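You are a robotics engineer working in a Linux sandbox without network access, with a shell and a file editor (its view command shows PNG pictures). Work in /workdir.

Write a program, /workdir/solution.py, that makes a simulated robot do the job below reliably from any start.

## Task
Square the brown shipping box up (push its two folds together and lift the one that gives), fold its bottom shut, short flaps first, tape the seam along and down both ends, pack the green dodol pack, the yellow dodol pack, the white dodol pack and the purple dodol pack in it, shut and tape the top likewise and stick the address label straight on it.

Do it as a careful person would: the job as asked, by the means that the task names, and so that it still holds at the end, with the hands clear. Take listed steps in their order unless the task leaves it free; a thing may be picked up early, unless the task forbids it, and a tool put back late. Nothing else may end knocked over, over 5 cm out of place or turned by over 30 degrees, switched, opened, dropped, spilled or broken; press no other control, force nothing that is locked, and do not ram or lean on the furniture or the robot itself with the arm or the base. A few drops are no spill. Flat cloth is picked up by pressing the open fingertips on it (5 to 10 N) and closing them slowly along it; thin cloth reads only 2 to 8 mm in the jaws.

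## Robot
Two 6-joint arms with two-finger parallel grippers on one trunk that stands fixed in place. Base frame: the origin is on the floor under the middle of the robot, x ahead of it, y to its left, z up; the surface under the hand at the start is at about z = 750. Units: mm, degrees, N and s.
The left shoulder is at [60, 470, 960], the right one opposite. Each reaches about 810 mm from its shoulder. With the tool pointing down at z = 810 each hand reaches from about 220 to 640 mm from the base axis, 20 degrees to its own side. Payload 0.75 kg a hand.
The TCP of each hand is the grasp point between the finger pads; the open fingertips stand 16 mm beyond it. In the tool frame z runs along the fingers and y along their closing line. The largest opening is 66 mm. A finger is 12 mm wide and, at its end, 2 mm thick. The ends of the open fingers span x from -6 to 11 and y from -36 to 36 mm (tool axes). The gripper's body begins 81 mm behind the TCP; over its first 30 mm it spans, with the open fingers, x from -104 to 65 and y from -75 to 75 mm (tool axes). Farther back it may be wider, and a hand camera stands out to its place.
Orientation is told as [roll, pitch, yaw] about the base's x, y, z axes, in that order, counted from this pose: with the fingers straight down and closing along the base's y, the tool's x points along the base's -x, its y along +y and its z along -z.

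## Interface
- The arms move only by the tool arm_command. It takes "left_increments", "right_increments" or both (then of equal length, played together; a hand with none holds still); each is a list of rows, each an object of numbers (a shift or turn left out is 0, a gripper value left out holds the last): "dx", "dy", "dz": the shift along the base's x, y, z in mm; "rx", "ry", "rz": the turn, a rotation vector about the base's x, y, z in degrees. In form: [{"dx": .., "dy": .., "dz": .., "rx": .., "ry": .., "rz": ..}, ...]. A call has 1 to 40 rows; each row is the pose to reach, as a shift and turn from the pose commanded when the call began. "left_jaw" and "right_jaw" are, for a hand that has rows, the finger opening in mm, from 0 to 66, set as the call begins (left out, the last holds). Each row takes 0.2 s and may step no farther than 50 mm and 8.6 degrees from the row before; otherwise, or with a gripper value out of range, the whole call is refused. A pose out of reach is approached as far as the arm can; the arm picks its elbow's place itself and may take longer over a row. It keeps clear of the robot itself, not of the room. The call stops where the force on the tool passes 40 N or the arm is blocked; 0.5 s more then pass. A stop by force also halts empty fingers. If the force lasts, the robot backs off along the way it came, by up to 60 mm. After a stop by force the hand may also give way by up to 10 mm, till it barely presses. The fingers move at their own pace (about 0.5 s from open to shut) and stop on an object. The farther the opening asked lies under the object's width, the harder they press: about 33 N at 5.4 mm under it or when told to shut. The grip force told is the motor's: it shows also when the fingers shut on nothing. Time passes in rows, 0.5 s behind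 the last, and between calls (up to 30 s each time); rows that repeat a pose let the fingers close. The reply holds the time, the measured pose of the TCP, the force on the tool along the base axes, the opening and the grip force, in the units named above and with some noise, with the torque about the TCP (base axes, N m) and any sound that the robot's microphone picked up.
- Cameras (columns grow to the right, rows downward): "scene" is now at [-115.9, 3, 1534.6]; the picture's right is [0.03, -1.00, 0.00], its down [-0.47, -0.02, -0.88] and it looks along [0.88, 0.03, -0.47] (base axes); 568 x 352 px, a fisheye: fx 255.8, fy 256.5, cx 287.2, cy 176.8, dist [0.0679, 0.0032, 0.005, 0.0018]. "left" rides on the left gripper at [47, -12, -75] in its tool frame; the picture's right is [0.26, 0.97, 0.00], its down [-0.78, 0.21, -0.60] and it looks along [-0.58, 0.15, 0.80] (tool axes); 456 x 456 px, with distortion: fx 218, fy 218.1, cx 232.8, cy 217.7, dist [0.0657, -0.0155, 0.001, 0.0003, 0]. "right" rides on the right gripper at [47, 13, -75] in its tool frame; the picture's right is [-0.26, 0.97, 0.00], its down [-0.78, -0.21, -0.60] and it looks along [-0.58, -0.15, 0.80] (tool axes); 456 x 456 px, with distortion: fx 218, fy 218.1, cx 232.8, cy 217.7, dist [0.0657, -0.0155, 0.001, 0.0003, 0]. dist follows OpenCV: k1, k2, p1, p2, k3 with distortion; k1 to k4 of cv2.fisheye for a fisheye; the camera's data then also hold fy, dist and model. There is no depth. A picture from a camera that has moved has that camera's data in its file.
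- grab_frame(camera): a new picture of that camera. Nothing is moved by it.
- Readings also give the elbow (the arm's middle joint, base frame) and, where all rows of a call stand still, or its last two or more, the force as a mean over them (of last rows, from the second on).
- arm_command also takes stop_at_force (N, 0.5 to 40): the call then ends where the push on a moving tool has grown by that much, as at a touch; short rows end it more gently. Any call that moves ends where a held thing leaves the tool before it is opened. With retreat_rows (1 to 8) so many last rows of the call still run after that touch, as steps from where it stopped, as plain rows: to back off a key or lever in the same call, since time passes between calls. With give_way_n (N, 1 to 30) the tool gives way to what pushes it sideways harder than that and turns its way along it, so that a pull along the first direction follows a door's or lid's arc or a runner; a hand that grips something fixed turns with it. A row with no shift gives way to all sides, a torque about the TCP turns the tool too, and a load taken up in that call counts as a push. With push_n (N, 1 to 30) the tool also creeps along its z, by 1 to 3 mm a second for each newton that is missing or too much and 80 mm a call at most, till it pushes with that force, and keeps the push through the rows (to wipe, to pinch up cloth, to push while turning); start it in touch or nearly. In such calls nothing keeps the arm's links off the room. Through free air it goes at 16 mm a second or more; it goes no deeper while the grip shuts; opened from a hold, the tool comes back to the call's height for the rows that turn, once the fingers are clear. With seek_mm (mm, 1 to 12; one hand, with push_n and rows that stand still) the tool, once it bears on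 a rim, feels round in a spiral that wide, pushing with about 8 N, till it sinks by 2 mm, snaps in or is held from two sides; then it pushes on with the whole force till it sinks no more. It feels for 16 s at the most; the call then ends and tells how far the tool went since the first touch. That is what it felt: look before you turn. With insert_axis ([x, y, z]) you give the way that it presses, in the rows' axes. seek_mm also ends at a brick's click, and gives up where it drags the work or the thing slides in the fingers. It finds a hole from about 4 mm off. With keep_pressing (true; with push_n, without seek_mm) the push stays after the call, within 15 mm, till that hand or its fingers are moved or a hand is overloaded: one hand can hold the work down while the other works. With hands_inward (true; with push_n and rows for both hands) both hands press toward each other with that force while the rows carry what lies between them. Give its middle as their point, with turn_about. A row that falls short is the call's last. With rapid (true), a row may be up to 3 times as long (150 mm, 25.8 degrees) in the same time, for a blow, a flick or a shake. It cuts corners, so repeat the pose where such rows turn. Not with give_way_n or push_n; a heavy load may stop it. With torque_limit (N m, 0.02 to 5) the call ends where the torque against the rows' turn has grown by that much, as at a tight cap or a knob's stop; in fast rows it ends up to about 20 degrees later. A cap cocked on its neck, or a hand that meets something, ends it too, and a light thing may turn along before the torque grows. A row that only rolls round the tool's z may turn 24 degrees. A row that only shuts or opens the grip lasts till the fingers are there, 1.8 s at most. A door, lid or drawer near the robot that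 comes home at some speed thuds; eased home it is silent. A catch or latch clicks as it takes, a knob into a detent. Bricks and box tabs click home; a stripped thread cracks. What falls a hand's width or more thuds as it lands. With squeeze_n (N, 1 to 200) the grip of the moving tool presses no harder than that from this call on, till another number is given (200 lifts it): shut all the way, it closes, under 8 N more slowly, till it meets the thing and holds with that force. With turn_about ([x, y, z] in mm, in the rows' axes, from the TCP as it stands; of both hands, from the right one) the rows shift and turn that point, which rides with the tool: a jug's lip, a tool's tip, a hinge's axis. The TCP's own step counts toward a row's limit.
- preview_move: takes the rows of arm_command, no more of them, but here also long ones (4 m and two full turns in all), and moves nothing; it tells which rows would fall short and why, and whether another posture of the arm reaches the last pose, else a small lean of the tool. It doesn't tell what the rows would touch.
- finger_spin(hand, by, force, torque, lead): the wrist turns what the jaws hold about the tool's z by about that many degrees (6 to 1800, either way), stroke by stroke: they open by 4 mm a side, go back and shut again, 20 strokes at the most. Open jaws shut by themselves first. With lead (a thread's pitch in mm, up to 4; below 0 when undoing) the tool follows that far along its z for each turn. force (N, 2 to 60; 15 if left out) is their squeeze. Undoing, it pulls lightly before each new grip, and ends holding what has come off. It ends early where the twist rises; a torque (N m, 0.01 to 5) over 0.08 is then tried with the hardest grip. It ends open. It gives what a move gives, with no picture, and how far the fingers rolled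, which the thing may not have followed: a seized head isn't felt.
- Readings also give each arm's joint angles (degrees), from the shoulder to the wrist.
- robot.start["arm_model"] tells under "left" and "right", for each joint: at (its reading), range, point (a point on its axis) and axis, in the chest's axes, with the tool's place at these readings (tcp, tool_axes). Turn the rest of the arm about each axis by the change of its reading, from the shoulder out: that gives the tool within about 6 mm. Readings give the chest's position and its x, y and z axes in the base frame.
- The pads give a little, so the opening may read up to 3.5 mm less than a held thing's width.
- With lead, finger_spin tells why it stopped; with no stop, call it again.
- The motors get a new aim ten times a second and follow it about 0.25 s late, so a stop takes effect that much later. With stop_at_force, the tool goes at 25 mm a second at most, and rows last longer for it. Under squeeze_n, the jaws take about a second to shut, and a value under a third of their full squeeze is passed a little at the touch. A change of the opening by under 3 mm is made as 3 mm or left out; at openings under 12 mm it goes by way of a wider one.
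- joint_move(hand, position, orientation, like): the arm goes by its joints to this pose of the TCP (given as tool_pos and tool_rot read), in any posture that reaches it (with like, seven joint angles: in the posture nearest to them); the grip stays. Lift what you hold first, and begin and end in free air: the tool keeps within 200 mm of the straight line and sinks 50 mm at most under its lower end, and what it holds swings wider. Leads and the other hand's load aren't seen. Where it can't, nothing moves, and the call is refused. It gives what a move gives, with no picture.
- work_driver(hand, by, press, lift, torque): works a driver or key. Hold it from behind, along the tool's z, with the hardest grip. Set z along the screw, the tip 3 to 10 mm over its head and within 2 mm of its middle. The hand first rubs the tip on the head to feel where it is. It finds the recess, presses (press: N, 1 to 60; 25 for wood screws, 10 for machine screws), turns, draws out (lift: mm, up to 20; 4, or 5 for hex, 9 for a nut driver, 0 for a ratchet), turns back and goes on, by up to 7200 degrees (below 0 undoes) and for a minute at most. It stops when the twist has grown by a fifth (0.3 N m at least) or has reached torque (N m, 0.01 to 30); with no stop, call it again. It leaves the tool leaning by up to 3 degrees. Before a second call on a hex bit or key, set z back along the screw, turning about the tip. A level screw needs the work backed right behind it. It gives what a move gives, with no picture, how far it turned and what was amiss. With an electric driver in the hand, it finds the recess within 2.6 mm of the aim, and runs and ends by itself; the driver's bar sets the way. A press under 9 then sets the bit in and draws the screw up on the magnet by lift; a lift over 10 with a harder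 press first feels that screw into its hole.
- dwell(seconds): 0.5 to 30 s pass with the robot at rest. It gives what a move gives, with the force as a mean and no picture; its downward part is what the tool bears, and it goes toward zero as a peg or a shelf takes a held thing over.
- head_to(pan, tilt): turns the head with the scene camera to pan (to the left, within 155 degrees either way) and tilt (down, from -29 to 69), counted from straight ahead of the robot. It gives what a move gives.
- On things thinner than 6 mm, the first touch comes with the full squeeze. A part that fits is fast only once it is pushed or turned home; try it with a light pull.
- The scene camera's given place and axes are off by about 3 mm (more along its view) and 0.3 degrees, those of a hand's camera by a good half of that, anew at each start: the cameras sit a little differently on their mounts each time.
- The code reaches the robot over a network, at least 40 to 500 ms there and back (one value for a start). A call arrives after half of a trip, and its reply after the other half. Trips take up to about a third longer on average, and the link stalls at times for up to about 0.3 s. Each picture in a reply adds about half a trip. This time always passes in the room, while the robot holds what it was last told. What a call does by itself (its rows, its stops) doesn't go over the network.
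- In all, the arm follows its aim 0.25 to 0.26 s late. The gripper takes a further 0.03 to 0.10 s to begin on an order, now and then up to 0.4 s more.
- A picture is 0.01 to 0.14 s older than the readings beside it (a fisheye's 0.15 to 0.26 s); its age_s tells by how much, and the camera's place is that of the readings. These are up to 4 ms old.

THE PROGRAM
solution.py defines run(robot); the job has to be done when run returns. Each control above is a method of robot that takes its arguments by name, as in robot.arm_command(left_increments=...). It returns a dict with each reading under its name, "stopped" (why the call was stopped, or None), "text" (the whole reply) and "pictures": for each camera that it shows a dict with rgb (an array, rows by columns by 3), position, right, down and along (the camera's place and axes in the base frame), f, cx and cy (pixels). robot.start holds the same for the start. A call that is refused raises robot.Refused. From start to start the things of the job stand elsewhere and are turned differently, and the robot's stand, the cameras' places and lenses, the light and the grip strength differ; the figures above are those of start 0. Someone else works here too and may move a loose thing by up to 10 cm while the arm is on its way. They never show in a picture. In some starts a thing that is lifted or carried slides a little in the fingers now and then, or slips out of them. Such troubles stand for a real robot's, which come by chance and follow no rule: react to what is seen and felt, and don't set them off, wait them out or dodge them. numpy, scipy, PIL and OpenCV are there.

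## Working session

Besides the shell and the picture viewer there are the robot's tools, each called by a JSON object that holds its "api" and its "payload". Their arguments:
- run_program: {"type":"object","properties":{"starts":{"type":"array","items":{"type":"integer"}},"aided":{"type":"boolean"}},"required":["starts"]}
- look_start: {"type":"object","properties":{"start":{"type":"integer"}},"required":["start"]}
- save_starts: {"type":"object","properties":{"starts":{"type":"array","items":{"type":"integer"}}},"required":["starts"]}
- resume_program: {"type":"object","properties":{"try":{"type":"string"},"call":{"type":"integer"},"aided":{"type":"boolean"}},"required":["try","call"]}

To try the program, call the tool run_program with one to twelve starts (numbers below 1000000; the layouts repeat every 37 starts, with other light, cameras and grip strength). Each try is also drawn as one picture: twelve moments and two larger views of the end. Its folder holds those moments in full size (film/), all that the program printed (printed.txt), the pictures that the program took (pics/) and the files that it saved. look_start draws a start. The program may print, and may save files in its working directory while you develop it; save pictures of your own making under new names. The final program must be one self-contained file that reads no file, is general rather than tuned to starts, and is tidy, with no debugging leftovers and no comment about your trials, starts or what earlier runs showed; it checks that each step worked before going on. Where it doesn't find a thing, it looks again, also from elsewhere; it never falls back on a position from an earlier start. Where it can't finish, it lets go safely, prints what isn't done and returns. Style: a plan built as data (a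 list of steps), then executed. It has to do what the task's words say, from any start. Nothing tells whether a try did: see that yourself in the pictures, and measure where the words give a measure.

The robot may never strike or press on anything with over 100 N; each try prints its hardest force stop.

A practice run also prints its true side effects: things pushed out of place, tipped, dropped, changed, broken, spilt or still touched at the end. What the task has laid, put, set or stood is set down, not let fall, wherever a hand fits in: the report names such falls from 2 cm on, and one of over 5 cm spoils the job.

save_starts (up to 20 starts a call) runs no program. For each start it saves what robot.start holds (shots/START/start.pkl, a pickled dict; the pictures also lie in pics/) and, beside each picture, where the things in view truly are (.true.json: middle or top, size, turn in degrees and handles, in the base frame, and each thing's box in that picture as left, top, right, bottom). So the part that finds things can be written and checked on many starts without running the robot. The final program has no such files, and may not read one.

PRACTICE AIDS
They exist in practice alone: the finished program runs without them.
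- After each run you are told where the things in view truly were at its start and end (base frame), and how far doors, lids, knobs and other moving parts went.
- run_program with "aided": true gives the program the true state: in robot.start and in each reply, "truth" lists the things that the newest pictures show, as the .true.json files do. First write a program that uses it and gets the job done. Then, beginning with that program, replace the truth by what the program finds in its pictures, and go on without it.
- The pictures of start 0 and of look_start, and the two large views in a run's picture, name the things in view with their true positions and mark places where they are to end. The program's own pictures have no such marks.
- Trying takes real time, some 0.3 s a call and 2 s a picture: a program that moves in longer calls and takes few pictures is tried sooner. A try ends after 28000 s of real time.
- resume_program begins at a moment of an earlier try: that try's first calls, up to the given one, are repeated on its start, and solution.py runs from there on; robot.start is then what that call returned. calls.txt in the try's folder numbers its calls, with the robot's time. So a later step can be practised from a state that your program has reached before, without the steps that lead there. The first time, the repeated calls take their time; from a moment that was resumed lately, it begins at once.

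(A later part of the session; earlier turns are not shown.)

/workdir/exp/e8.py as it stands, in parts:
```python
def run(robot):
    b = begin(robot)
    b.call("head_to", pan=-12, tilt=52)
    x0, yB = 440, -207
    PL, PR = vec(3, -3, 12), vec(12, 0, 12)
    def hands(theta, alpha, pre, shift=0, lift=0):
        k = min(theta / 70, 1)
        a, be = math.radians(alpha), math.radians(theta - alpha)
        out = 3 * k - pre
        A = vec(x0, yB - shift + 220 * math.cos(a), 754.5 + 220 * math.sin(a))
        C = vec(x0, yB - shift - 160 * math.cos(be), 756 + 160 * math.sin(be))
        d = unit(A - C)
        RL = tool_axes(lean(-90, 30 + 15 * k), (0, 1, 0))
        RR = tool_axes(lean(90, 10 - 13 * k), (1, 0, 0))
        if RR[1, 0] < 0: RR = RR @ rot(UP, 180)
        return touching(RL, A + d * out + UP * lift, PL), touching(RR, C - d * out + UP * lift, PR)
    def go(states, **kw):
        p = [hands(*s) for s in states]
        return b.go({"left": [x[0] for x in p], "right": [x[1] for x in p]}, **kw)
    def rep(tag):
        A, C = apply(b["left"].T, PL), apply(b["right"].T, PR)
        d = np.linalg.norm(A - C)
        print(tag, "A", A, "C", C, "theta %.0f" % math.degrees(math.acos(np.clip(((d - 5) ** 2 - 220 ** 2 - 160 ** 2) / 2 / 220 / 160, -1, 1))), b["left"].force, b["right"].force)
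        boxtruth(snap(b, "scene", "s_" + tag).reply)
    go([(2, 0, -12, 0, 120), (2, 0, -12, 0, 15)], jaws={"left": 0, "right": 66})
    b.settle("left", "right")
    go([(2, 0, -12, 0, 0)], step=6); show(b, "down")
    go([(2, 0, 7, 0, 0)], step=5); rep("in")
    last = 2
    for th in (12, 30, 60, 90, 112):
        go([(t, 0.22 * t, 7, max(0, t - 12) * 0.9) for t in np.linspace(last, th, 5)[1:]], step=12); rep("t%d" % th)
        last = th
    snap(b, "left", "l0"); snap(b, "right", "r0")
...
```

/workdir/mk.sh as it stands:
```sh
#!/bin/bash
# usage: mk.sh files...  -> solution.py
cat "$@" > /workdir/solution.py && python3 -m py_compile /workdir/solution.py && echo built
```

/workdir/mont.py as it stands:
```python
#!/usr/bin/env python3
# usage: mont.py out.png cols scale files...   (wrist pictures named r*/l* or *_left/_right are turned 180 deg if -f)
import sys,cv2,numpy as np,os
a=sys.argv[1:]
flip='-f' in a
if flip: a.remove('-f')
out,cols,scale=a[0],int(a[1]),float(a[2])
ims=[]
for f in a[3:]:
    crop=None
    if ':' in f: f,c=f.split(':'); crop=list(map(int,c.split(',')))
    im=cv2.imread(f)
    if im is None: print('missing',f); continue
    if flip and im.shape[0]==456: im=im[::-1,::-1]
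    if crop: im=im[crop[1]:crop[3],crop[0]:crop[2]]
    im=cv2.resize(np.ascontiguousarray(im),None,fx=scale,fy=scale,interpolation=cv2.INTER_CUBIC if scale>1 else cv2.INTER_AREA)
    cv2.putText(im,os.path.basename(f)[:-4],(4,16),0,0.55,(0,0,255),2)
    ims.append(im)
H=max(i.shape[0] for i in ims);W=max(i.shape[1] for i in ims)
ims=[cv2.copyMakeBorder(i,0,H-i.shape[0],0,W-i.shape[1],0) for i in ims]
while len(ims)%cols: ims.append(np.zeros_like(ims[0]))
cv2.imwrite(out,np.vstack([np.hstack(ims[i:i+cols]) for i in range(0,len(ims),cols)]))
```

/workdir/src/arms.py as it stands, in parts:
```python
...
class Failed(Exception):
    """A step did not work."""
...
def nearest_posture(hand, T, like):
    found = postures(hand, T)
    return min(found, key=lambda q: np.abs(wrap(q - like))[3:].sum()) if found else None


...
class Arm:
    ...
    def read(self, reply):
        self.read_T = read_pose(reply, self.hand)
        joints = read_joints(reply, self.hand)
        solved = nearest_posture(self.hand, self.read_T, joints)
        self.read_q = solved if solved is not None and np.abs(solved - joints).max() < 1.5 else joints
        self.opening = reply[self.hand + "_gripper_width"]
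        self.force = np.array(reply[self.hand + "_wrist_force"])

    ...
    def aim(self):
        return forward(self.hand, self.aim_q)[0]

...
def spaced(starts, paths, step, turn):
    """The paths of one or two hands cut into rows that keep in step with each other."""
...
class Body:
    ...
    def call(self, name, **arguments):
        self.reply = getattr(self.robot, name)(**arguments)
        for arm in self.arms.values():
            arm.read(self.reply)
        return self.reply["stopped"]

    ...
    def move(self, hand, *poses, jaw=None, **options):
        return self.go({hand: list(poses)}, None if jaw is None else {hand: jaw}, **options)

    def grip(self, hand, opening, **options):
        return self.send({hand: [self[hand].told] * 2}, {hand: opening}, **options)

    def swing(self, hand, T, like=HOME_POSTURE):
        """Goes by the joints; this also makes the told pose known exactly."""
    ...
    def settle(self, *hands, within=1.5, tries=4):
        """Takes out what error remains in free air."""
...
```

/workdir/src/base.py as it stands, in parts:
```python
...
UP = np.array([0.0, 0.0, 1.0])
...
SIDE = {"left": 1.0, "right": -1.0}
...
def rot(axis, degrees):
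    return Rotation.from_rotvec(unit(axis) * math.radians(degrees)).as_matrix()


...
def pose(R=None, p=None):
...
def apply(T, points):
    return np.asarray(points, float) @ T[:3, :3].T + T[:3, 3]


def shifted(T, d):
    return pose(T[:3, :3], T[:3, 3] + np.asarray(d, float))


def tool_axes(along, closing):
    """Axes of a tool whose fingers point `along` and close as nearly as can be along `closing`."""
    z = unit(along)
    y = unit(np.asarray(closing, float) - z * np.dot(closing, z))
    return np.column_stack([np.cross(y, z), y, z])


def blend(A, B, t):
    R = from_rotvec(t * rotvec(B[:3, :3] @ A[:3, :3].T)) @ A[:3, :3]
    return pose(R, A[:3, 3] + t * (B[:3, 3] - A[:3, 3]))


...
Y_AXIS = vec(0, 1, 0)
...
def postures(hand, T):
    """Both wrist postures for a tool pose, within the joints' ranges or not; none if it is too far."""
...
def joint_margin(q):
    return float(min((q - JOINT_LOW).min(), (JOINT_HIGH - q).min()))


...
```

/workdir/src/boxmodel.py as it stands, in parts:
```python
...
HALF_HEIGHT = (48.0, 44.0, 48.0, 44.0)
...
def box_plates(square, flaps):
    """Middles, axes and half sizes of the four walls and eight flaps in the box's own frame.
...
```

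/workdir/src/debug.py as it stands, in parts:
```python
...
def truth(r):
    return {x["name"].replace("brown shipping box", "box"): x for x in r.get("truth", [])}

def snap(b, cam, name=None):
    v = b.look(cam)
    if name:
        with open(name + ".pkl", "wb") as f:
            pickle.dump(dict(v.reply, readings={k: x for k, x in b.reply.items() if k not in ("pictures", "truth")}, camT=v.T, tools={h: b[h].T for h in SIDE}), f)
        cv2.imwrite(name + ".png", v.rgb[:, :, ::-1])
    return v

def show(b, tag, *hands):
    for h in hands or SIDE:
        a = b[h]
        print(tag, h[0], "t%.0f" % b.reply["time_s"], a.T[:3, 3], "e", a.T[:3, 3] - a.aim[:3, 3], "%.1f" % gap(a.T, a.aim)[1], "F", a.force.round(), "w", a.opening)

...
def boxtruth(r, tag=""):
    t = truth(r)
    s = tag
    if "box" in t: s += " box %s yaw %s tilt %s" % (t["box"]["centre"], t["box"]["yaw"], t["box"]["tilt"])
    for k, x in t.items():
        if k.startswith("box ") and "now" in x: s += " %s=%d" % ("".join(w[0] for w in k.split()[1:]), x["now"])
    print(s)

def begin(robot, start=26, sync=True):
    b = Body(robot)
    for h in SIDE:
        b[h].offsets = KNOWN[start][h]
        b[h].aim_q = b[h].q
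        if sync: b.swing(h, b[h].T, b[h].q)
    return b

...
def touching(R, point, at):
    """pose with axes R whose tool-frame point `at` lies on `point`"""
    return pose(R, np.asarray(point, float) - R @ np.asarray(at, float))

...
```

View /workdir/v/a.png

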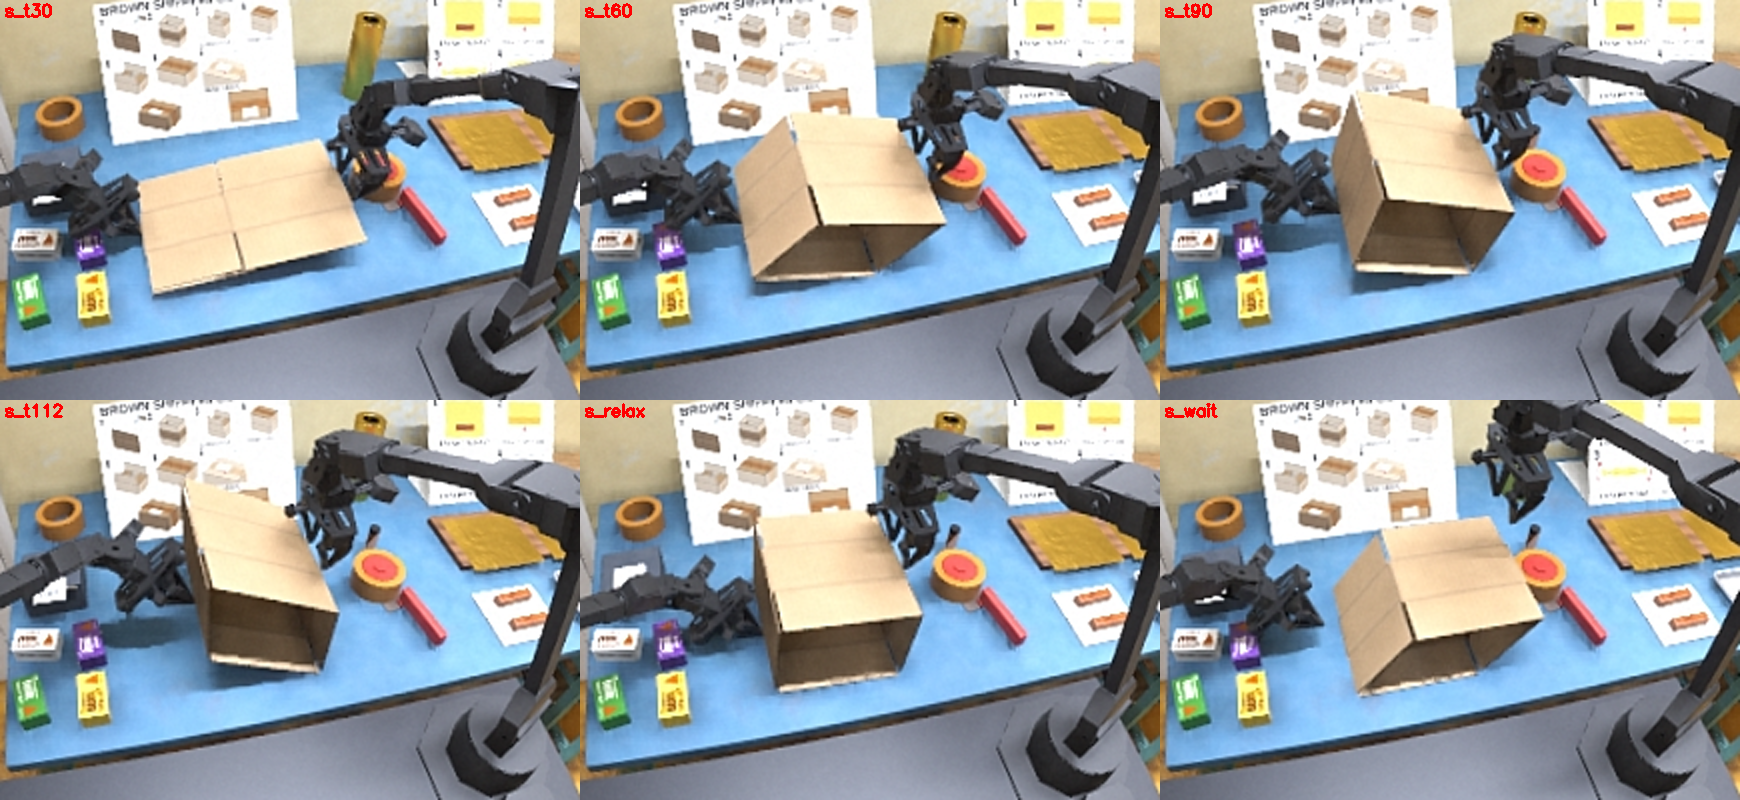

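```bash
cd /workdir
python3 - <<'EOF'
s=open('exp/e8.py').read()
i=s.index('    go([(2, 0, -12, 0, 120)')
s=s[:i].replace('''    b.call("head_to", pan=-12, tilt=52)\n''','').replace('30 + 15 * k)','30 + 15 * k - 10 * m)').replace('10 - 13 * k)','10 - 13 * k + 28 * m)').replace('k = min(theta / 70, 1)','k = min(theta / 70, 1); m = np.clip((theta - 112) / 28, 0, 1)')
s+='''    go([(112, 25, 7, 90)]); rep("a")
    go([(126, 40, 7, 90), (140, 55, 7, 90)], step=8); rep("b")
    go([(150, 63, 7, 90)], step=8); rep("c")
    go([(140, 55, 7, 90), (126, 40, 7, 90), (112, 25, 7, 90), (100, 12, 4, 90), (92, 4, 0, 90)], step=8); rep("relax")
    go([(92, 2, -25, 90), (92, 2, -40, 90, 60)], step=8); rep("off")
    b.call("dwell", seconds=20); rep("wait")
'''
open('exp/e9.py','w').write(s)
EOF
./mk.sh src/base.py src/cam.py src/arms.py src/debug.py exp/e9.py
```

```text
built
```

{"api": "resume_program", "payload": {"try": "013_start26", "call": 20, "aided": true}}

```text
start 26: the program crashed; ended at 32 s after 4 calls; force stops 0; side effects: order right is still touched; order left is still touched; picture: runs/014_start26/film.png
truly, at the start (base frame, mm): brown shipping box middle [440.0, -97.0, 752.0], turned -90.0 degrees; green dodol pack middle [346.0, 207.0, 768.0], turned -170.0 degrees; brown shipping box inside top [398.0, -97.0, 833.0], turned -90.0 degrees; yellow dodol pack middle [330.0, 98.0, 768.0], turned 0.0 degrees; white dodol pack middle [467.0, 196.0, 768.0], turned -100.0 degrees; purple dodol pack middle [448.0, 98.0, 768.0], turned 6.0 degrees; address label middle [563.0, 158.0, 825.0], turned -90.0 degrees; brown shipping box left bottom flap middle [355.0, -67.0, 758.0], turned to 0.0 degrees (shut 90.0, open 0.0); brown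 shipping box front bottom flap middle [351.0, -97.0, 752.0], turned to 0.0 degrees (shut 90.0, open 0.0); brown shipping box left wall middle [440.0, -67.0, 758.0], turned to 2.0 degrees (shut 90.0, open 0.0); brown shipping box back bottom flap middle [351.0, -257.0, 761.0], turned to 0.0 degrees (shut 90.0, open 0.0); brown shipping box back wall middle [440.0, -257.0, 761.0], turned to 178.0 degrees (shut 90.0, open 0.0); brown shipping box left top flap middle [525.0, -67.0, 758.0], turned to 0.0 degrees (shut 90.0, open 0.0); brown shipping box front top flap middle [529.0, -97.0, 752.0], turned to 0.0 degrees (shut 90.0, open 0.0); brown shipping box back top flap middle [529.0, -257.0, 761.0], turned to 0.0 degrees (shut 90.0, open 0.0); label feeder middle [601.0, 158.0, 787.0], turned -90.0 degrees
truly, at the end (base frame, mm): brown shipping box middle [440.0, -201.0, 800.0], turned -92.0 degrees; green dodol pack middle [346.0, 207.0, 768.0], turned -170.0 degrees; brown shipping box inside top [398.0, -236.0, 874.0], turned -92.0 degrees; yellow dodol pack middle [330.0, 98.0, 768.0], turned 0.0 degrees; white dodol pack middle [467.0, 196.0, 768.0], turned -100.0 degrees; purple dodol pack middle [448.0, 98.0, 768.0], turned 6.0 degrees; address label middle [563.0, 158.0, 825.0], turned -90.0 degrees; brown shipping box left wall middle [444.0, -102.0, 930.0], turned to 115.1 degrees (shut 90.0, open 0.0); brown shipping box right wall middle [438.0, -303.0, 834.0], turned to 115.1 degrees (shut 90.0, open 0.0); brown shipping box left top flap middle [529.0, -104.0, 929.0], turned to 0.0 degrees (shut 90.0, open 0.0); brown shipping box left bottom flap middle [359.0, -100.0, 931.0], turned to 0.0 degrees (shut 90.0, open 0.0); brown shipping box back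 wall middle [442.0, -205.0, 964.0], turned to 64.9 degrees (shut 90.0, open 0.0); brown shipping box right top flap middle [523.0, -305.0, 833.0], turned to -0.0 degrees (shut 90.0, open 0.0); brown shipping box right bottom flap middle [353.0, -302.0, 835.0], turned to -0.0 degrees (shut 90.0, open 0.0); brown shipping box back top flap middle [531.0, -207.0, 962.0], turned to 0.0 degrees (shut 90.0, open 0.0); brown shipping box back bottom flap middle [353.0, -203.0, 965.0], turned to 0.0 degrees (shut 90.0, open 0.0)
truly, parts that move: brown shipping box left bottom flap turns from 90 (shut) to 0 (open) degrees: 0 at the start, 0 to 0 on the way, 0 at the end; brown shipping box front bottom flap turns from 90 (shut) to 0 (open) degrees: 0 at the start, 0 to 0.1 on the way, 0.1 at the end; brown shipping box left wall turns from 90 (shut) to 0 (open) degrees: 2 at the start, 2 to 115.1 on the way, 115.1 at the end; brown shipping box back bottom flap turns from 90 (shut) to 0 (open) degrees: 0 at the start, 0 to 0 on the way, 0 at the end; brown shipping box back wall turns from 90 (shut) to 0 (open) degrees: 178 at the start, 64.9 to 178 on the way, 64.9 at the end; brown shipping box left top flap turns from 90 (shut) to 0 (open) degrees: 0 at the start, 0 to 0 on the way, 0 at the end; brown shipping box front top flap turns from 90 (shut) to 0 (open) degrees: 0 at the start, 0 to 0.2 on the way, 0.2 at the end; brown shipping box back top flap turns from 90 (shut) to 0 (open) degrees: 0 at the start, 0 to 0 on the way, 0 at the end
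a A [ 442.  -100.9  851.9] C [ 441.1 -302.3  918.2] theta 116 [-15.1  18.1   3. ] [-6.6 -3.9  5.3]
 box [440.0, -201.0, 800.0] yaw -92.0 tilt 26 lw=115 rw=115 ltf=0 lbf=0 bw=64 rbf=0 btf=0 bbf=0 ftf=0 fbf=0
Traceback (most recent call last):
  File "solution.py", line 496, in run
    go([(126, 40, 7, 90), (140, 55, 7, 90)], step=8); rep("b")
    ~~^^^^^^^^^^^^^^^^^^^^^^^^^^^^^^^^^^^^^^^^^^^^^^
  File "solution.py", line 489, in go
    return b.go({"left": [x[0] for x in p], "right": [x[1] for x in p]}, **kw)
           ~~~~^^^^^^^^^^^^^^^^^^^^^^^^^^^^^^^^^^^^^^^^^^^^^^^^^^^^^^^^^^^^^^^
  File "solution.py", line 348, in go
    raise Failed(f"the {hand} hand cannot follow a path to {paths[hand][-1][:3, 3].round()}")
<run_path>.Failed: the left hand cannot follow a path to [ 443. -165.  942.]
```

```bash
cd /workdir && python3 - <<'EOF'
s=open('exp/e9.py').read()
i=s.index('    go([(112, 25, 7, 90)])')
s=s[:i]+'''    go([(112, 25, 7, 90)]); rep("a")
    go([(118, 30, 7, 60)], step=8); rep("b")
    b.call("dwell", seconds=30); rep("c")
    go([(112, 25, 7, 90), (100, 12, 4, 90), (92, 4, 0, 90)], step=8); rep("relax")
    go([(92, 2, -25, 90), (92, 2, -40, 90, 60)], step=8); rep("off")
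    b.call("dwell", seconds=20); rep("wait")
'''
open('exp/e9.py','w').write(s)
EOF
./mk.sh src/base.py src/cam.py src/arms.py src/debug.py exp/e9.py
```

```text
built
```

{"api": "resume_program", "payload": {"try": "013_start26", "call": 20, "aided": true}}

```text
start 26: the program ran to its end; ended at 95 s after 14 calls; force stops 0; side effects: none; picture: runs/015_start26/film.png
truly, at the start (base frame, mm): brown shipping box middle [440.0, -97.0, 752.0], turned -90.0 degrees; green dodol pack middle [346.0, 207.0, 768.0], turned -170.0 degrees; brown shipping box inside top [398.0, -97.0, 833.0], turned -90.0 degrees; yellow dodol pack middle [330.0, 98.0, 768.0], turned 0.0 degrees; white dodol pack middle [467.0, 196.0, 768.0], turned -100.0 degrees; purple dodol pack middle [448.0, 98.0, 768.0], turned 6.0 degrees; address label middle [563.0, 158.0, 825.0], turned -90.0 degrees; brown shipping box left bottom flap middle [355.0, -67.0, 758.0], turned to 0.0 degrees (shut 90.0, open 0.0); brown shipping box front bottom flap middle [351.0, -97.0, 752.0], turned to 0.0 degrees (shut 90.0, open 0.0); brown shipping box left wall middle [440.0, -67.0, 758.0], turned to 2.0 degrees (shut 90.0, open 0.0); brown shipping box back bottom flap middle [351.0, -257.0, 761.0], turned to 0.0 degrees (shut 90.0, open 0.0); brown shipping box back wall middle [440.0, -257.0, 761.0], turned to 178.0 degrees (shut 90.0, open 0.0); brown shipping box left top flap middle [525.0, -67.0, 758.0], turned to 0.0 degrees (shut 90.0, open 0.0); brown shipping box front top flap middle [529.0, -97.0, 752.0], turned to 0.0 degrees (shut 90.0, open 0.0); brown shipping box back top flap middle [529.0, -257.0, 761.0], turned to 0.0 degrees (shut 90.0, open 0.0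); label feeder middle [601.0, 158.0, 787.0], turned -90.0 degrees
truly, at the end (base frame, mm): brown shipping box middle [438.0, -225.0, 752.0], turned -92.0 degrees; green dodol pack middle [346.0, 207.0, 768.0], turned -170.0 degrees; yellow dodol pack middle [330.0, 98.0, 768.0], turned 0.0 degrees; white dodol pack middle [467.0, 196.0, 768.0], turned -100.0 degrees; purple dodol pack middle [449.0, 108.0, 768.0], turned 2.0 degrees; brown shipping box left wall middle [441.0, -130.0, 832.0], turned to 77.9 degrees (shut 90.0, open 0.0); brown shipping box left bottom flap middle [356.0, -127.0, 832.0], turned to -0.0 degrees (shut 90.0, open 0.0); brown shipping box left top flap middle [526.0, -132.0, 832.0], turned to -0.0 degrees (shut 90.0, open 0.0); brown shipping box back wall middle [437.0, -258.0, 912.0], turned to 102.1 degrees (shut 90.0, open 0.0); brown shipping box back top flap middle [526.0, -261.0, 912.0], turned to 0.0 degrees (shut 90.0, open 0.0); brown shipping box back bottom flap middle [348.0, -256.0, 912.0], turned to 0.0 degrees (shut 90.0, open 0.0); brown shipping box right wall middle [434.0, -353.0, 832.0], turned to 77.9 degrees (shut 90.0, open 0.0); brown shipping box right top flap middle [519.0, -356.0, 831.0], turned to 0.0 degrees (shut 90.0, open 0.0); brown shipping box right bottom flap middle [350.0, -351.0, 831.0], turned to 0.0 degrees (shut 90.0, open 0.0); brown shipping box front bottom flap middle [349.0, -222.0, 752.0], turned to 0.1 degrees (shut 90.0, open 0.0); label feeder middle [601.0, 158.0, 787.0], turned -90.0 degrees
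truly, parts that move: brown shipping box left bottom flap turns from 90 (shut) to 0 (open) degrees: 0 at the start, 0 to 0 on the way, -0 at the end; brown shipping box front bottom flap turns from 90 (shut) to 0 (open) degrees: 0 at the start, 0 to 0.1 on the way, 0.1 at the end; brown shipping box left wall turns from 90 (shut) to 0 (open) degrees: 2 at the start, 2 to 126.1 on the way, 77.9 at the end; brown shipping box back bottom flap turns from 90 (shut) to 0 (open) degrees: 0 at the start, 0 to 0 on the way, 0 at the end; brown shipping box back wall turns from 90 (shut) to 0 (open) degrees: 178 at the start, 53.9 to 178 on the way, 102.1 at the end; brown shipping box left top flap turns from 90 (shut) to 0 (open) degrees: 0 at the start, 0 to 0 on the way, -0 at the end; brown shipping box front top flap turns from 90 (shut) to 0 (open) degrees: 0 at the start, 0 to 0 on the way, 0 at the end; brown shipping box back top flap turns from 90 (shut) to 0 (open) degrees: 0 at the start, 0 to 0 on the way, 0 at the end
a A [ 442.1 -100.9  851.8] C [ 441.  -302.3  918.2] theta 116 [-15.1  18.1   3. ] [-6.6 -3.9  5.4]
 box [440.0, -201.0, 800.0] yaw -92.0 tilt 26 lw=115 rw=115 ltf=0 lbf=0 bw=65 rtf=0 rbf=0 btf=0 bbf=0 fbf=0
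b A [441.6 -76.8 863.8] C [ 442.5 -270.4  916.7] theta 120 [ 15.2 -14.   -4.1] [-9.4 -7.5  2. ]
 box [440.0, -199.0, 796.0] yaw -92.0 tilt 24 lw=124 lbf=0 ltf=0 bw=55 rtf=0 rbf=0 btf=0 bbf=0 fbf=0
c A [441.8 -75.6 870.4] C [ 443.8 -266.1  916.3] theta 122 [ 3.8 -2.1 -3.3] [-1.7 -2.1  2.6]
 box [442.0, -197.0, 798.0] yaw -92.0 tilt 25 lw=126 lbf=0 ltf=0 bw=53 rtf=0 rbf=0 btf=0 bbf=0 fbf=0
relax A [440.9 -74.6 768.6] C [ 438.6 -306.6  917.7] theta 91 [ 0.9 -1.5  2.6] [ 8.9  3.8 -1.5]
 box [438.0, -225.0, 752.0] yaw -92.0 tilt 0 lw=99 lbf=0 ltf=0 bw=81 rtf=0 rbf=0 btf=0 bbf=0 fbf=0
off A [439.4 -41.5 798.8] C [ 440.8 -333.9 1002.6] theta 45 [10.  -9.9 -6.7] [-1.7  0.8 -6.2]
 box [438.0, -225.0, 752.0] yaw -92.0 tilt 0 lw=77 lbf=0 bw=102 ltf=0 btf=0 bbf=0 rtf=0 rbf=0 fbf=0
wait A [439.6 -40.6 803.2] C [ 442.4 -334.1 1008.6] theta 44 [ 2.5 -4.  -3.3] [ 4.1  2.2 -2.1]
 box [438.0, -225.0, 752.0] yaw -92.0 tilt 0 lw=77 lbf=0 ltf=0 bw=102 btf=0 bbf=0 rtf=0 rbf=0 fbf=0
```

```bash
cd /workdir && python3 - <<'EOF'
s=open('exp/e9.py').read()
i=s.index('    go([(112, 25, 7, 90)])')
s=s[:i]+'''    go([(112, 25, 7, 60)]); rep("a")
    go([(124, 38, 7, 30), (136, 50, 7, 10)], step=8); rep("b")
    b.call("dwell", seconds=15); rep("c")
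    go([(124, 38, 7, 30), (112, 25, 7, 70), (100, 12, 4, 90), (92, 4, 0, 90)], step=12); rep("relax")
    go([(92, 2, -25, 90), (92, 2, -50, 90, 60)], step=12); rep("off")
    b.call("dwell", seconds=10); rep("wait")
'''
open('exp/e9.py','w').write(s)
EOF
./mk.sh src/base.py src/cam.py src/arms.py src/debug.py exp/e9.py
```

```text
built
```

{"api": "resume_program", "payload": {"try": "013_start26", "call": 20, "aided": true}}

```text
start 26: the program ran to its end; ended at 71 s after 14 calls; force stops 0; side effects: none; picture: runs/016_start26/film.png
truly, at the start (base frame, mm): brown shipping box middle [440.0, -97.0, 752.0], turned -90.0 degrees; green dodol pack middle [346.0, 207.0, 768.0], turned -170.0 degrees; brown shipping box inside top [398.0, -97.0, 833.0], turned -90.0 degrees; yellow dodol pack middle [330.0, 98.0, 768.0], turned 0.0 degrees; white dodol pack middle [467.0, 196.0, 768.0], turned -100.0 degrees; purple dodol pack middle [448.0, 98.0, 768.0], turned 6.0 degrees; address label middle [563.0, 158.0, 825.0], turned -90.0 degrees; brown shipping box left bottom flap middle [355.0, -67.0, 758.0], turned to 0.0 degrees (shut 90.0, open 0.0); brown shipping box front bottom flap middle [351.0, -97.0, 752.0], turned to 0.0 degrees (shut 90.0, open 0.0); brown shipping box left wall middle [440.0, -67.0, 758.0], turned to 2.0 degrees (shut 90.0, open 0.0); brown shipping box back bottom flap middle [351.0, -257.0, 761.0], turned to 0.0 degrees (shut 90.0, open 0.0); brown shipping box back wall middle [440.0, -257.0, 761.0], turned to 178.0 degrees (shut 90.0, open 0.0); brown shipping box left top flap middle [525.0, -67.0, 758.0], turned to 0.0 degrees (shut 90.0, open 0.0); brown shipping box front top flap middle [529.0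, -97.0, 752.0], turned to 0.0 degrees (shut 90.0, open 0.0); brown shipping box back top flap middle [529.0, -257.0, 761.0], turned to 0.0 degrees (shut 90.0, open 0.0); label feeder middle [601.0, 158.0, 787.0], turned -90.0 degrees
truly, at the end (base frame, mm): brown shipping box middle [444.0, -194.0, 752.0], turned -91.0 degrees; green dodol pack middle [346.0, 207.0, 768.0], turned -170.0 degrees; yellow dodol pack middle [330.0, 98.0, 768.0], turned 0.0 degrees; white dodol pack middle [467.0, 196.0, 768.0], turned -100.0 degrees; purple dodol pack middle [449.0, 111.0, 768.0], turned 2.0 degrees; brown shipping box left wall middle [445.0, -85.0, 834.0], turned to 88.0 degrees (shut 90.0, open 0.0); brown shipping box left bottom flap middle [360.0, -84.0, 834.0], turned to 0.0 degrees (shut 90.0, open 0.0); brown shipping box left top flap middle [530.0, -86.0, 834.0], turned to 0.0 degrees (shut 90.0, open 0.0); brown shipping box back wall middle [444.0, -199.0, 915.0], turned to 92.0 degrees (shut 90.0, open 0.0); brown shipping box right wall middle [442.0, -308.0, 834.0], turned to 88.0 degrees (shut 90.0, open 0.0); brown shipping box front bottom flap middle [355.0, -193.0, 752.0], turned to 0.1 degrees (shut 90.0, open 0.0); brown shipping box back bottom flap middle [355.0, -198.0, 915.0], turned to 0.0 degrees (shut 90.0, open 0.0); brown shipping box back top flap middle [532.0, -200.0, 915.0], turned to 0.0 degrees (shut 90.0, open 0.0); brown shipping box right bottom flap middle [357.0, -307.0, 833.0], turned to -0.0 degrees (shut 90.0, open 0.0); brown shipping box right top flap middle [527.0, -309.0, 833.0], turned to -0.0 degrees (shut 90.0, open 0.0); label feeder middle [601.0, 158.0, 787.0], turned -90.0 degrees
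truly, parts that move: brown shipping box left bottom flap turns from 90 (shut) to 0 (open) degrees: 0 at the start, 0 to 0 on the way, 0 at the end; brown shipping box front bottom flap turns from 90 (shut) to 0 (open) degrees: 0 at the start, 0 to 0.1 on the way, 0.1 at the end; brown shipping box left wall turns from 90 (shut) to 0 (open) degrees: 2 at the start, 2 to 135 on the way, 88 at the end; brown shipping box back bottom flap turns from 90 (shut) to 0 (open) degrees: 0 at the start, 0 to 0 on the way, 0 at the end; brown shipping box back wall turns from 90 (shut) to 0 (open) degrees: 178 at the start, 45 to 178 on the way, 92 at the end; brown shipping box left top flap turns from 90 (shut) to 0 (open) degrees: 0 at the start, 0 to 0 on the way, 0 at the end; brown shipping box front top flap turns from 90 (shut) to 0 (open) degrees: 0 at the start, 0 to 0 on the way, 0 at the end; brown shipping box back top flap turns from 90 (shut) to 0 (open) degrees: 0 at the start, 0 to 0 on the way, 0 at the end
a A [441.4 -71.2 847.5] C [ 441.1 -272.9  918.4] theta 116 [ 13.3 -11.8  -3.4] [-8.7 -6.   1.9]
 box [440.0, -177.0, 790.0] yaw -90.0 tilt 21 lw=113 ltf=0 lbf=0 bw=66 rtf=0 rbf=0 btf=0 bbf=0 fbf=0
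b A [450.6 -73.9 932.7] C [ 443.8 -235.5  915.3] theta 134 [-12.6  20.7   0.8] [11.3 -3.2  0.5]
 box [446.0, -155.0, 830.0] yaw -91.0 tilt 45 lw=135 rw=135 ltf=0 lbf=0 bw=45 rbf=0 rtf=0 btf=0 bbf=0 fbf=0
c A [449.7 -75.5 933.1] C [ 443.  -236.1  916. ] theta 135 [-3.7 11.1  3.3] [ 4.3 -5.4 -2.6]
 box [445.0, -155.0, 830.0] yaw -91.0 tilt 46 lw=135 rw=135 ltf=0 lbf=0 bw=45 rbf=0 rtf=0 btf=0 bbf=0 fbf=0
relax A [440.9 -74.2 768.7] C [ 439.4 -305.8  918.8] theta 90 [ 2.  -2.7  2.4] [9.9 4.6 0.2]
 box [444.0, -194.0, 752.0] yaw -91.0 tilt 0 lw=88 lbf=0 ltf=0 bw=91 rbf=0 rtf=0 bbf=0 btf=0 fbf=0
off A [439.8 -33.  794.3] C [ 439.  -341.8 1008.6] theta 26 [ 9.8 -9.5 -6.6] [-1.6  0.9 -6.1]
 box [444.0, -194.0, 752.0] yaw -91.0 tilt 0 lw=88 lbf=0 ltf=0 bw=92 fbf=0 bbf=0 btf=0 rbf=0 rtf=0
wait A [439.8 -32.4 796.8] C [ 440.5 -342.2 1013.1] theta 23 [ 4.2 -3.5 -3.7] [ 2.5  1.3 -2.7]
 box [444.0, -194.0, 752.0] yaw -91.0 tilt 0 lw=88 lbf=0 ltf=0 bw=92 fbf=0 bbf=0 btf=0 rbf=0 rtf=0
```

```bash
cd /workdir
cat runs/016_start26/calls.txt | tail -5
cat >> src/debug.py <<'EOF'

def best_flip(b, hand, poses):
    """the path as given or rolled by 180, whichever keeps the joints farther from their ends"""
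    best = None
    for flip in (0, 180):
        path = [T @ pose(rot(UP, flip)) for T in poses]
        for q in postures(hand, path[0]):
            qs = []
            for T in spaced({0: path[0]}, {0: path}, 30, 6)[0]:
                n = nearest_posture(hand, T, q)
                if n is None or np.abs(n - q).max() > 40: qs = None; break
                qs.append(n); q = n
            if qs is None: continue
            score = min(min(joint_margin(q) for q in qs), 25) - 0.05 * np.abs(qs[0] - b[hand].q)[3:].sum()
            if best is None or score > best[0]: best = (score, path, qs)
    if best is None: raise Failed("no path for " + hand)
    print(hand, "score %.0f" % best[0], best[2][0], best[2][-1])
    return best[1], best[2][0]

def boxpose(r):
    """box frame from the truth of its walls and flaps"""
    t = truth(r); P, Q = [], []
    M = box_plates(90, np.zeros((2, 4)))[0]
    for w, n in enumerate(("front", "right", "back", "left")):
        x = t.get("box %s wall" % n) if w else t.get("box")
        if x: P.append(M[w]); Q.append(x["centre"])
        for e, s in (("bottom", -1), ("top", 1)):
            x = t.get("box %s %s flap" % (n, e))
            if x: P.append(M[w] + UP * s * HALF_HEIGHT[w]); Q.append(x["pivot"])
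    P, Q = np.array(P), np.array(Q, float)
    R = Rotation.align_vectors(Q - Q.mean(0), P - P.mean(0))[0].as_matrix()
    T = pose(R, Q.mean(0) - R @ P.mean(0))
    print("box at", T[:3, 3], "x", T[:3, 0].round(2).tolist(), "z", T[:3, 2].round(2).tolist(), "n", len(P), "err %.1f" % np.abs(apply(T, P) - Q).max())
    return T
EOF
cat > exp/e10.py <<'EOF'

def run(robot):
    b = begin(robot)
    B0 = boxpose(snap(b, "scene", "s0").reply)
    B1 = pose(np.column_stack([(0, 1, 0), (1, 0, 0), (0, 0, -1)]), (440, -190, 879))
    def hand(h, B, lam, press):
        s = SIDE[h]
        n = -s * B[:3, 0]
        R = tool_axes(n * math.cos(math.radians(lam)) - B[:3, 1] * math.sin(math.radians(lam)), B[:3, 2])
        p = apply(B, (s * 113.5, 15, -4)) + n * (press - 7.5 * abs(math.sin(math.radians(lam))))
        return touching(R, p, (3.5, 0, 16))
    def mid(t):
        B = blend(B0, B1, t); a = math.radians(90 * t)
        B[2, 3] = 750 + 129 * math.sin(a) + 83.5 * math.cos(a) + 15
        return B
    states = [(B0, 30, -25), (B0, 30, 5)] + [(mid(t), 30 * (1 - t), 5) for t in np.linspace(0, 1, 7)] + [(B1, 0, 5), (B1, 0, -30)]
    paths, q0 = {}, {}
    for h in SIDE:
        paths[h], q0[h] = best_flip(b, h, [hand(h, *s) for s in states])
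        b.move(h, shifted(b[h].aim, (0, 0, 1050 - b[h].aim[2, 3])), jaw=50)
        b.swing(h, shifted(paths[h][0], (0, SIDE[h] * 20, 130)), q0[h])
    def go(i, j, **kw):
        b.go({h: paths[h][i:j] for h in SIDE}, **kw); show(b, "%d" % j); boxtruth(snap(b, "scene", "s%d" % j).reply)
    go(0, 1); b.settle("left", "right")
    go(1, 2, step=8)
    go(2, 6, step=15, turn=5)
    go(6, 9, step=15, turn=5)
    go(9, 10, step=6)
    go(10, 11, step=10)
    boxpose(snap(b, "scene", "s0").reply)
    snap(b, "left", "l0"); snap(b, "right", "r0")
EOF
./mk.sh src/base.py src/cam.py src/boxmodel.py src/arms.py src/debug.py exp/e10.py
```

```text
30 56.0 s grab_frame
31 59.1 s arm_command
32 59.4 s grab_frame
33 70.5 s dwell
34 70.9 s grab_frame
built
```

{"api": "resume_program", "payload": {"try": "016_start26", "call": 32, "aided": true}}

```text
start 26: the program ran to its end; ended at 94 s after 26 calls; force stops 0; side effects: none; picture: runs/017_start26/film.png
truly, at the start (base frame, mm): brown shipping box middle [440.0, -97.0, 752.0], turned -90.0 degrees; green dodol pack middle [346.0, 207.0, 768.0], turned -170.0 degrees; brown shipping box inside top [398.0, -97.0, 833.0], turned -90.0 degrees; yellow dodol pack middle [330.0, 98.0, 768.0], turned 0.0 degrees; white dodol pack middle [467.0, 196.0, 768.0], turned -100.0 degrees; purple dodol pack middle [448.0, 98.0, 768.0], turned 6.0 degrees; address label middle [563.0, 158.0, 825.0], turned -90.0 degrees; brown shipping box left bottom flap middle [355.0, -67.0, 758.0], turned to 0.0 degrees (shut 90.0, open 0.0); brown shipping box front bottom flap middle [351.0, -97.0, 752.0], turned to 0.0 degrees (shut 90.0, open 0.0); brown shipping box left wall middle [440.0, -67.0, 758.0],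 turned to 2.0 degrees (shut 90.0, open 0.0); brown shipping box back bottom flap middle [351.0, -257.0, 761.0], turned to 0.0 degrees (shut 90.0, open 0.0); brown shipping box back wall middle [440.0, -257.0, 761.0], turned to 178.0 degrees (shut 90.0, open 0.0); brown shipping box left top flap middle [525.0, -67.0, 758.0], turned to 0.0 degrees (shut 90.0, open 0.0); brown shipping box front top flap middle [529.0, -97.0, 752.0], turned to 0.0 degrees (shut 90.0, open 0.0); brown shipping box back top flap middle [529.0, -257.0, 761.0], turned to 0.0 degrees (shut 90.0, open 0.0); label feeder middle [601.0, 158.0, 787.0], turned -90.0 degrees
truly, at the end (base frame, mm): brown shipping box middle [436.0, -154.0, 752.0], turned -95.0 degrees; green dodol pack middle [346.0, 207.0, 768.0], turned -170.0 degrees; yellow dodol pack middle [330.0, 98.0, 768.0], turned 0.0 degrees; white dodol pack middle [467.0, 196.0, 768.0], turned -100.0 degrees; purple dodol pack middle [449.0, 111.0, 768.0], turned 2.0 degrees; address label middle [563.0, 158.0, 825.0], turned -90.0 degrees; brown shipping box left wall middle [443.0, -73.0, 829.0], turned to 67.9 degrees (shut 90.0, open 0.0); brown shipping box right wall middle [425.0, -296.0, 827.0], turned to 67.9 degrees (shut 90.0, open 0.0); brown shipping box right top flap middle [510.0, -302.0, 827.0], turned to -0.0 degrees (shut 90.0, open 0.0); brown shipping box left top flap middle [528.0, -80.0, 829.0], turned to 0.0 degrees (shut 90.0, open 0.0); brown shipping box left bottom flap middle [358.0, -66.0, 829.0], turned to 0.0 degrees (shut 90.0, open 0.0); brown shipping box right bottom flap middle [341.0, -289.0, 827.0], turned to -0.0 degrees (shut 90.0, open 0.0); brown shipping box back wall middle [432.0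, -214.0, 904.0], turned to 112.1 degrees (shut 90.0, open 0.0); brown shipping box back top flap middle [520.0, -221.0, 904.0], turned to 0.0 degrees (shut 90.0, open 0.0); red tape gun middle [460.0, -475.0, 779.0], turned 6.0 degrees; brown shipping box back bottom flap middle [343.0, -207.0, 904.0], turned to 0.0 degrees (shut 90.0, open 0.0)
truly, parts that move: brown shipping box left bottom flap turns from 90 (shut) to 0 (open) degrees: 0 at the start, 0 to 0 on the way, 0 at the end; brown shipping box front bottom flap turns from 90 (shut) to 0 (open) degrees: 0 at the start, 0 to 0.1 on the way, 0.1 at the end; brown shipping box left wall turns from 90 (shut) to 0 (open) degrees: 2 at the start, 2 to 135 on the way, 67.9 at the end; brown shipping box back bottom flap turns from 90 (shut) to 0 (open) degrees: 0 at the start, 0 to 0 on the way, 0 at the end; brown shipping box back wall turns from 90 (shut) to 0 (open) degrees: 178 at the start, 45 to 178 on the way, 112.1 at the end; brown shipping box left top flap turns from 90 (shut) to 0 (open) degrees: 0 at the start, 0 to 0 on the way, 0 at the end; brown shipping box front top flap turns from 90 (shut) to 0 (open) degrees: 0 at the start, 0 to 0 on the way, 0 at the end; brown shipping box back top flap turns from 90 (shut) to 0 (open) degrees: 0 at the start, 0 to 0 on the way, 0 at the end
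box at [ 443.8 -196.7  833.4] x [0.01, 1.0, 0.01] z [1.0, -0.01, 0.0] n 10 err 1.9
left score 7 [41.6 46.5 75.4 78.1 41.5 75.2] [ 37.   54.3  78.4 117.1  63.7 130.9]
right score 17 [ -9.   30.  113.5  65.7  71.5  38.3] [-11.5  42.4 107.   80.1  95.8 120.1]
1 l t72 [442.1 -41.5 863.3] e [0.4 1.2 1.7] 0.3 F [-10.   9.   4.] w 50.2
1 r t72 [ 437.5 -354.8  850.5] e [-0.3  0.  -0.5] 0.3 F [ 2. -2. 11.] w 49.9
 box [444.0, -194.0, 752.0] yaw -91.0 tilt 0 lw=88 rbf=0 lbf=0 rtf=0 ltf=0 bw=92 bbf=0 btf=0 fbf=0
2 l t79 [444.3 -70.3 864.8] e [3.  2.4 3.5] 0.5 F [-11.  14.   5.] w 50.2
2 r t79 [ 440.6 -330.1  850.6] e [ 2.5 -5.3 -0.9] 0.5 F [ 8. -7. -0.] w 49.9
 box [444.0, -185.0, 752.0] yaw -91.0 tilt 0 lw=81 rbf=0 lbf=0 rtf=0 ltf=0 bw=98 bbf=0 btf=0 fbf=0
6 l t83 [457.6 -68.4 940.5] e [1.5 0.2 5.9] 0.6 F [-1.  0.  3.] w 50.2
6 r t83 [ 449.7 -321.   929.3] e [ 0.6 -0.7  0.7] 0.2 F [-12.   2.   3.] w 49.9
 box [437.0, -156.0, 752.0] yaw -95.0 tilt 0 lw=78 rtf=0 bw=102 ltf=0 lbf=0 btf=0 rbf=0 bbf=0 fbf=0
9 l t87 [469.8 -65.3 934.5] e [11.3  0.2 36.5] 4.3 F [ 14. -11.  14.] w 47.7
9 r t87 [ 452.3 -315.1  897.9] e [ 0.8 -0.6 -0.1] 0.3 F [ 3. -1.  2.] w 49.9
 box [436.0, -155.0, 752.0] yaw -95.0 tilt 0 rtf=0 lw=76 ltf=0 bw=103 rbf=0 btf=0 lbf=0 bbf=0 fbf=0
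10 l t89 [469.6 -67.  933.3] e [11.1 -1.5 50.3] 5.6 F [-5.  4. 21.] w 47.7
10 r t89 [ 453.3 -316.1  888.9] e [ 1.8 -1.6  5.9] 1.2 F [-12.  -2.  13.] w 51.5
 box [436.0, -155.0, 752.0] yaw -95.0 tilt 0 rtf=0 lw=75 ltf=0 bw=104 rbf=0 btf=0 lbf=0 bbf=0 fbf=0
11 l t91 [459.4 -29.8 887. ] e [0.9 0.7 4. ] 0.7 F [11. -9. -7.] w 50.2
11 r t91 [ 451.4 -350.   883.2] e [-0.1 -0.5  0.2] 0.5 F [-9.  3.  5.] w 49.9
 box [436.0, -154.0, 752.0] yaw -95.0 tilt 0 lw=67 rtf=0 ltf=0 lbf=0 rbf=0 bw=112 btf=0 bbf=0 fbf=0
box at [ 433.6 -186.1  826. ] x [0.09, 0.99, 0.13] z [1.0, -0.09, -0.01] n 10 err 21.0
```

```bash
cd /workdir && R=runs/017_start26; python3 mont.py v/a.png 3 2 $R/s1.png:180,60,470,260 $R/s2.png:180,60,470,260 $R/s6.png:180,60,470,260 $R/s9.png:180,60,470,260 $R/s10.png:180,60,470,260 $R/s11.png:180,60,470,260
```

```text
(no output)
```

View /workdir/v/a.png

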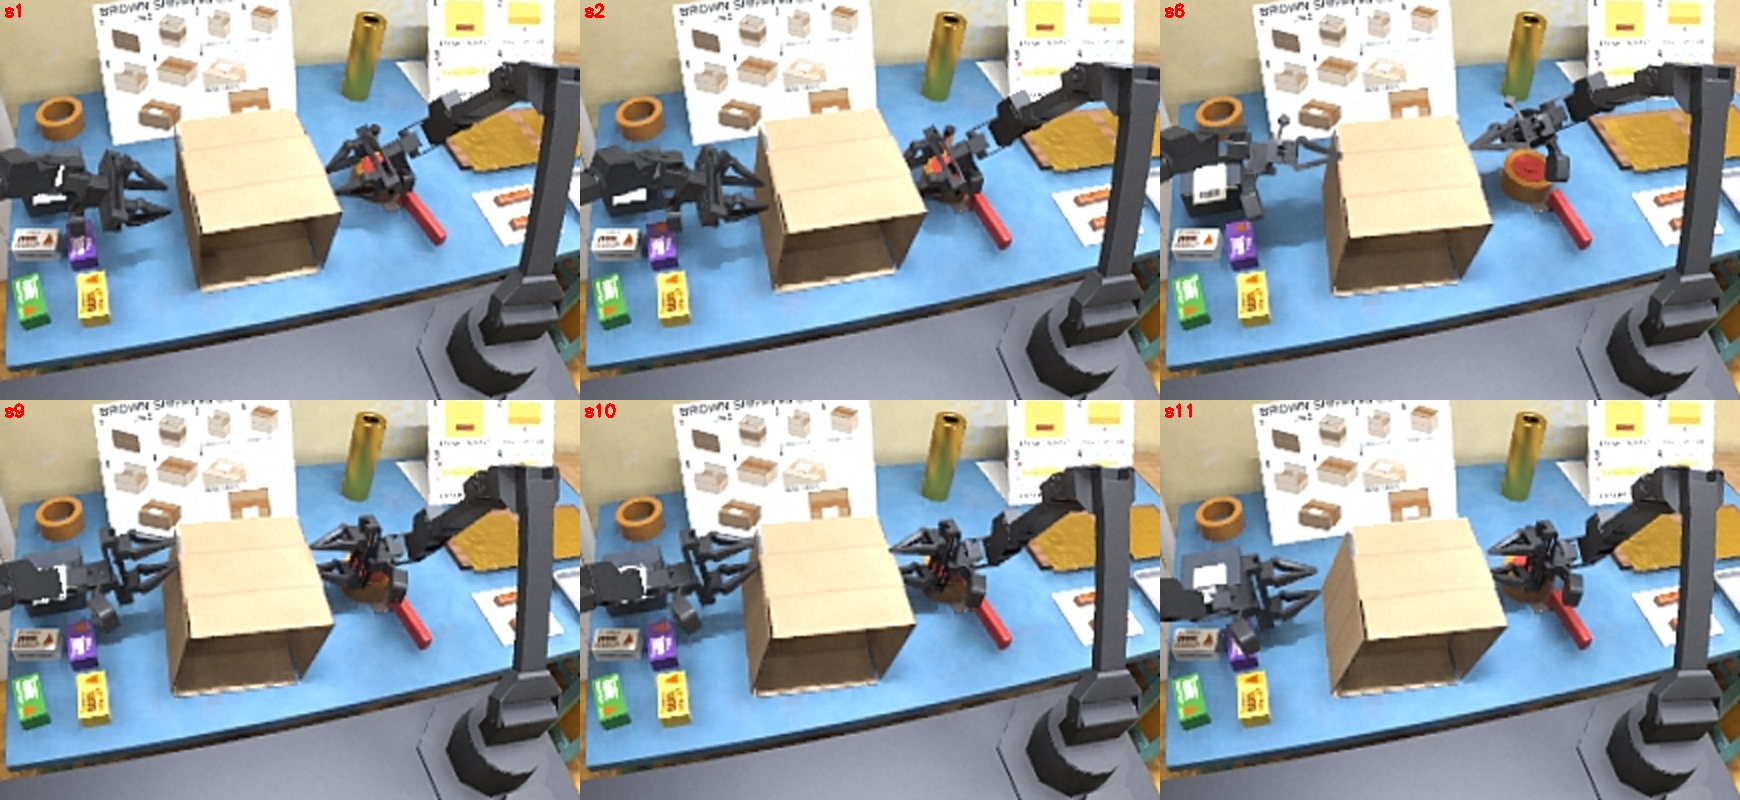

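```bash
cd /workdir
cat > exp/e11.py <<'EOF'

def run(robot):
    b = begin(robot)
    B0 = boxpose(snap(b, "scene", "s0").reply)
    h = "right"
    psi = math.radians(30)
    grasp = pose(tool_axes((math.sin(psi), 0, math.cos(psi)), (0, 1, 0)), (0, 81.7, -129 + 22))
    def state(pitch, yaw, extra):
        a = math.radians(pitch)
        R = rot(UP, yaw) @ rot(Y_AXIS, pitch) @ np.column_stack([(0, 1, 0), (0, 0, 1), (1, 0, 0)])
        return pose(R, (440, -190, 750 + 129 * math.sin(a) + 83.5 * math.cos(a) + extra))
    G0 = B0 @ grasp
    path = [shifted(G0, -50 * G0[:3, 2]), G0] + [state(p, 0, 30) @ grasp for p in (0, 20, 40, 60, 90)] + [state(90, y, 30) @ grasp for y in (-30, -60, -90)] + [state(90, -90, 0) @ grasp]
    path, q0 = best_flip(b, h, path)
    b.move("left", shifted(b["left"].aim, (0, 100, 200)))
    b.move(h, shifted(b[h].aim, (0, -40, 1080 - b[h].aim[2, 3])), jaw=40)
    b.swing(h, shifted(path[0], (0, 0, 100)), q0)
    def go(i, j, **kw):
        b.move(h, *path[i:j], **kw); show(b, "%d" % j, h); r = snap(b, "scene", "s%d" % j).reply; boxtruth(r); boxpose(r)
    go(0, 1); b.settle(h)
    go(1, 2, step=15)
    b.grip(h, 0); show(b, "grip", h)
    go(2, 3, step=8)
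    go(3, 5, step=15, turn=5)
    go(5, 7, step=15, turn=5)
    go(7, 10, step=15, turn=5)
    go(10, 11, step=6)
    b.grip(h, 40)
    b.move(h, shifted(path[-1], -70 * path[-1][:3, 2]))
    r = snap(b, "scene", "end").reply; boxtruth(r); boxpose(r)
EOF
./mk.sh src/base.py src/cam.py src/boxmodel.py src/arms.py src/debug.py exp/e11.py
```

```text
built
```

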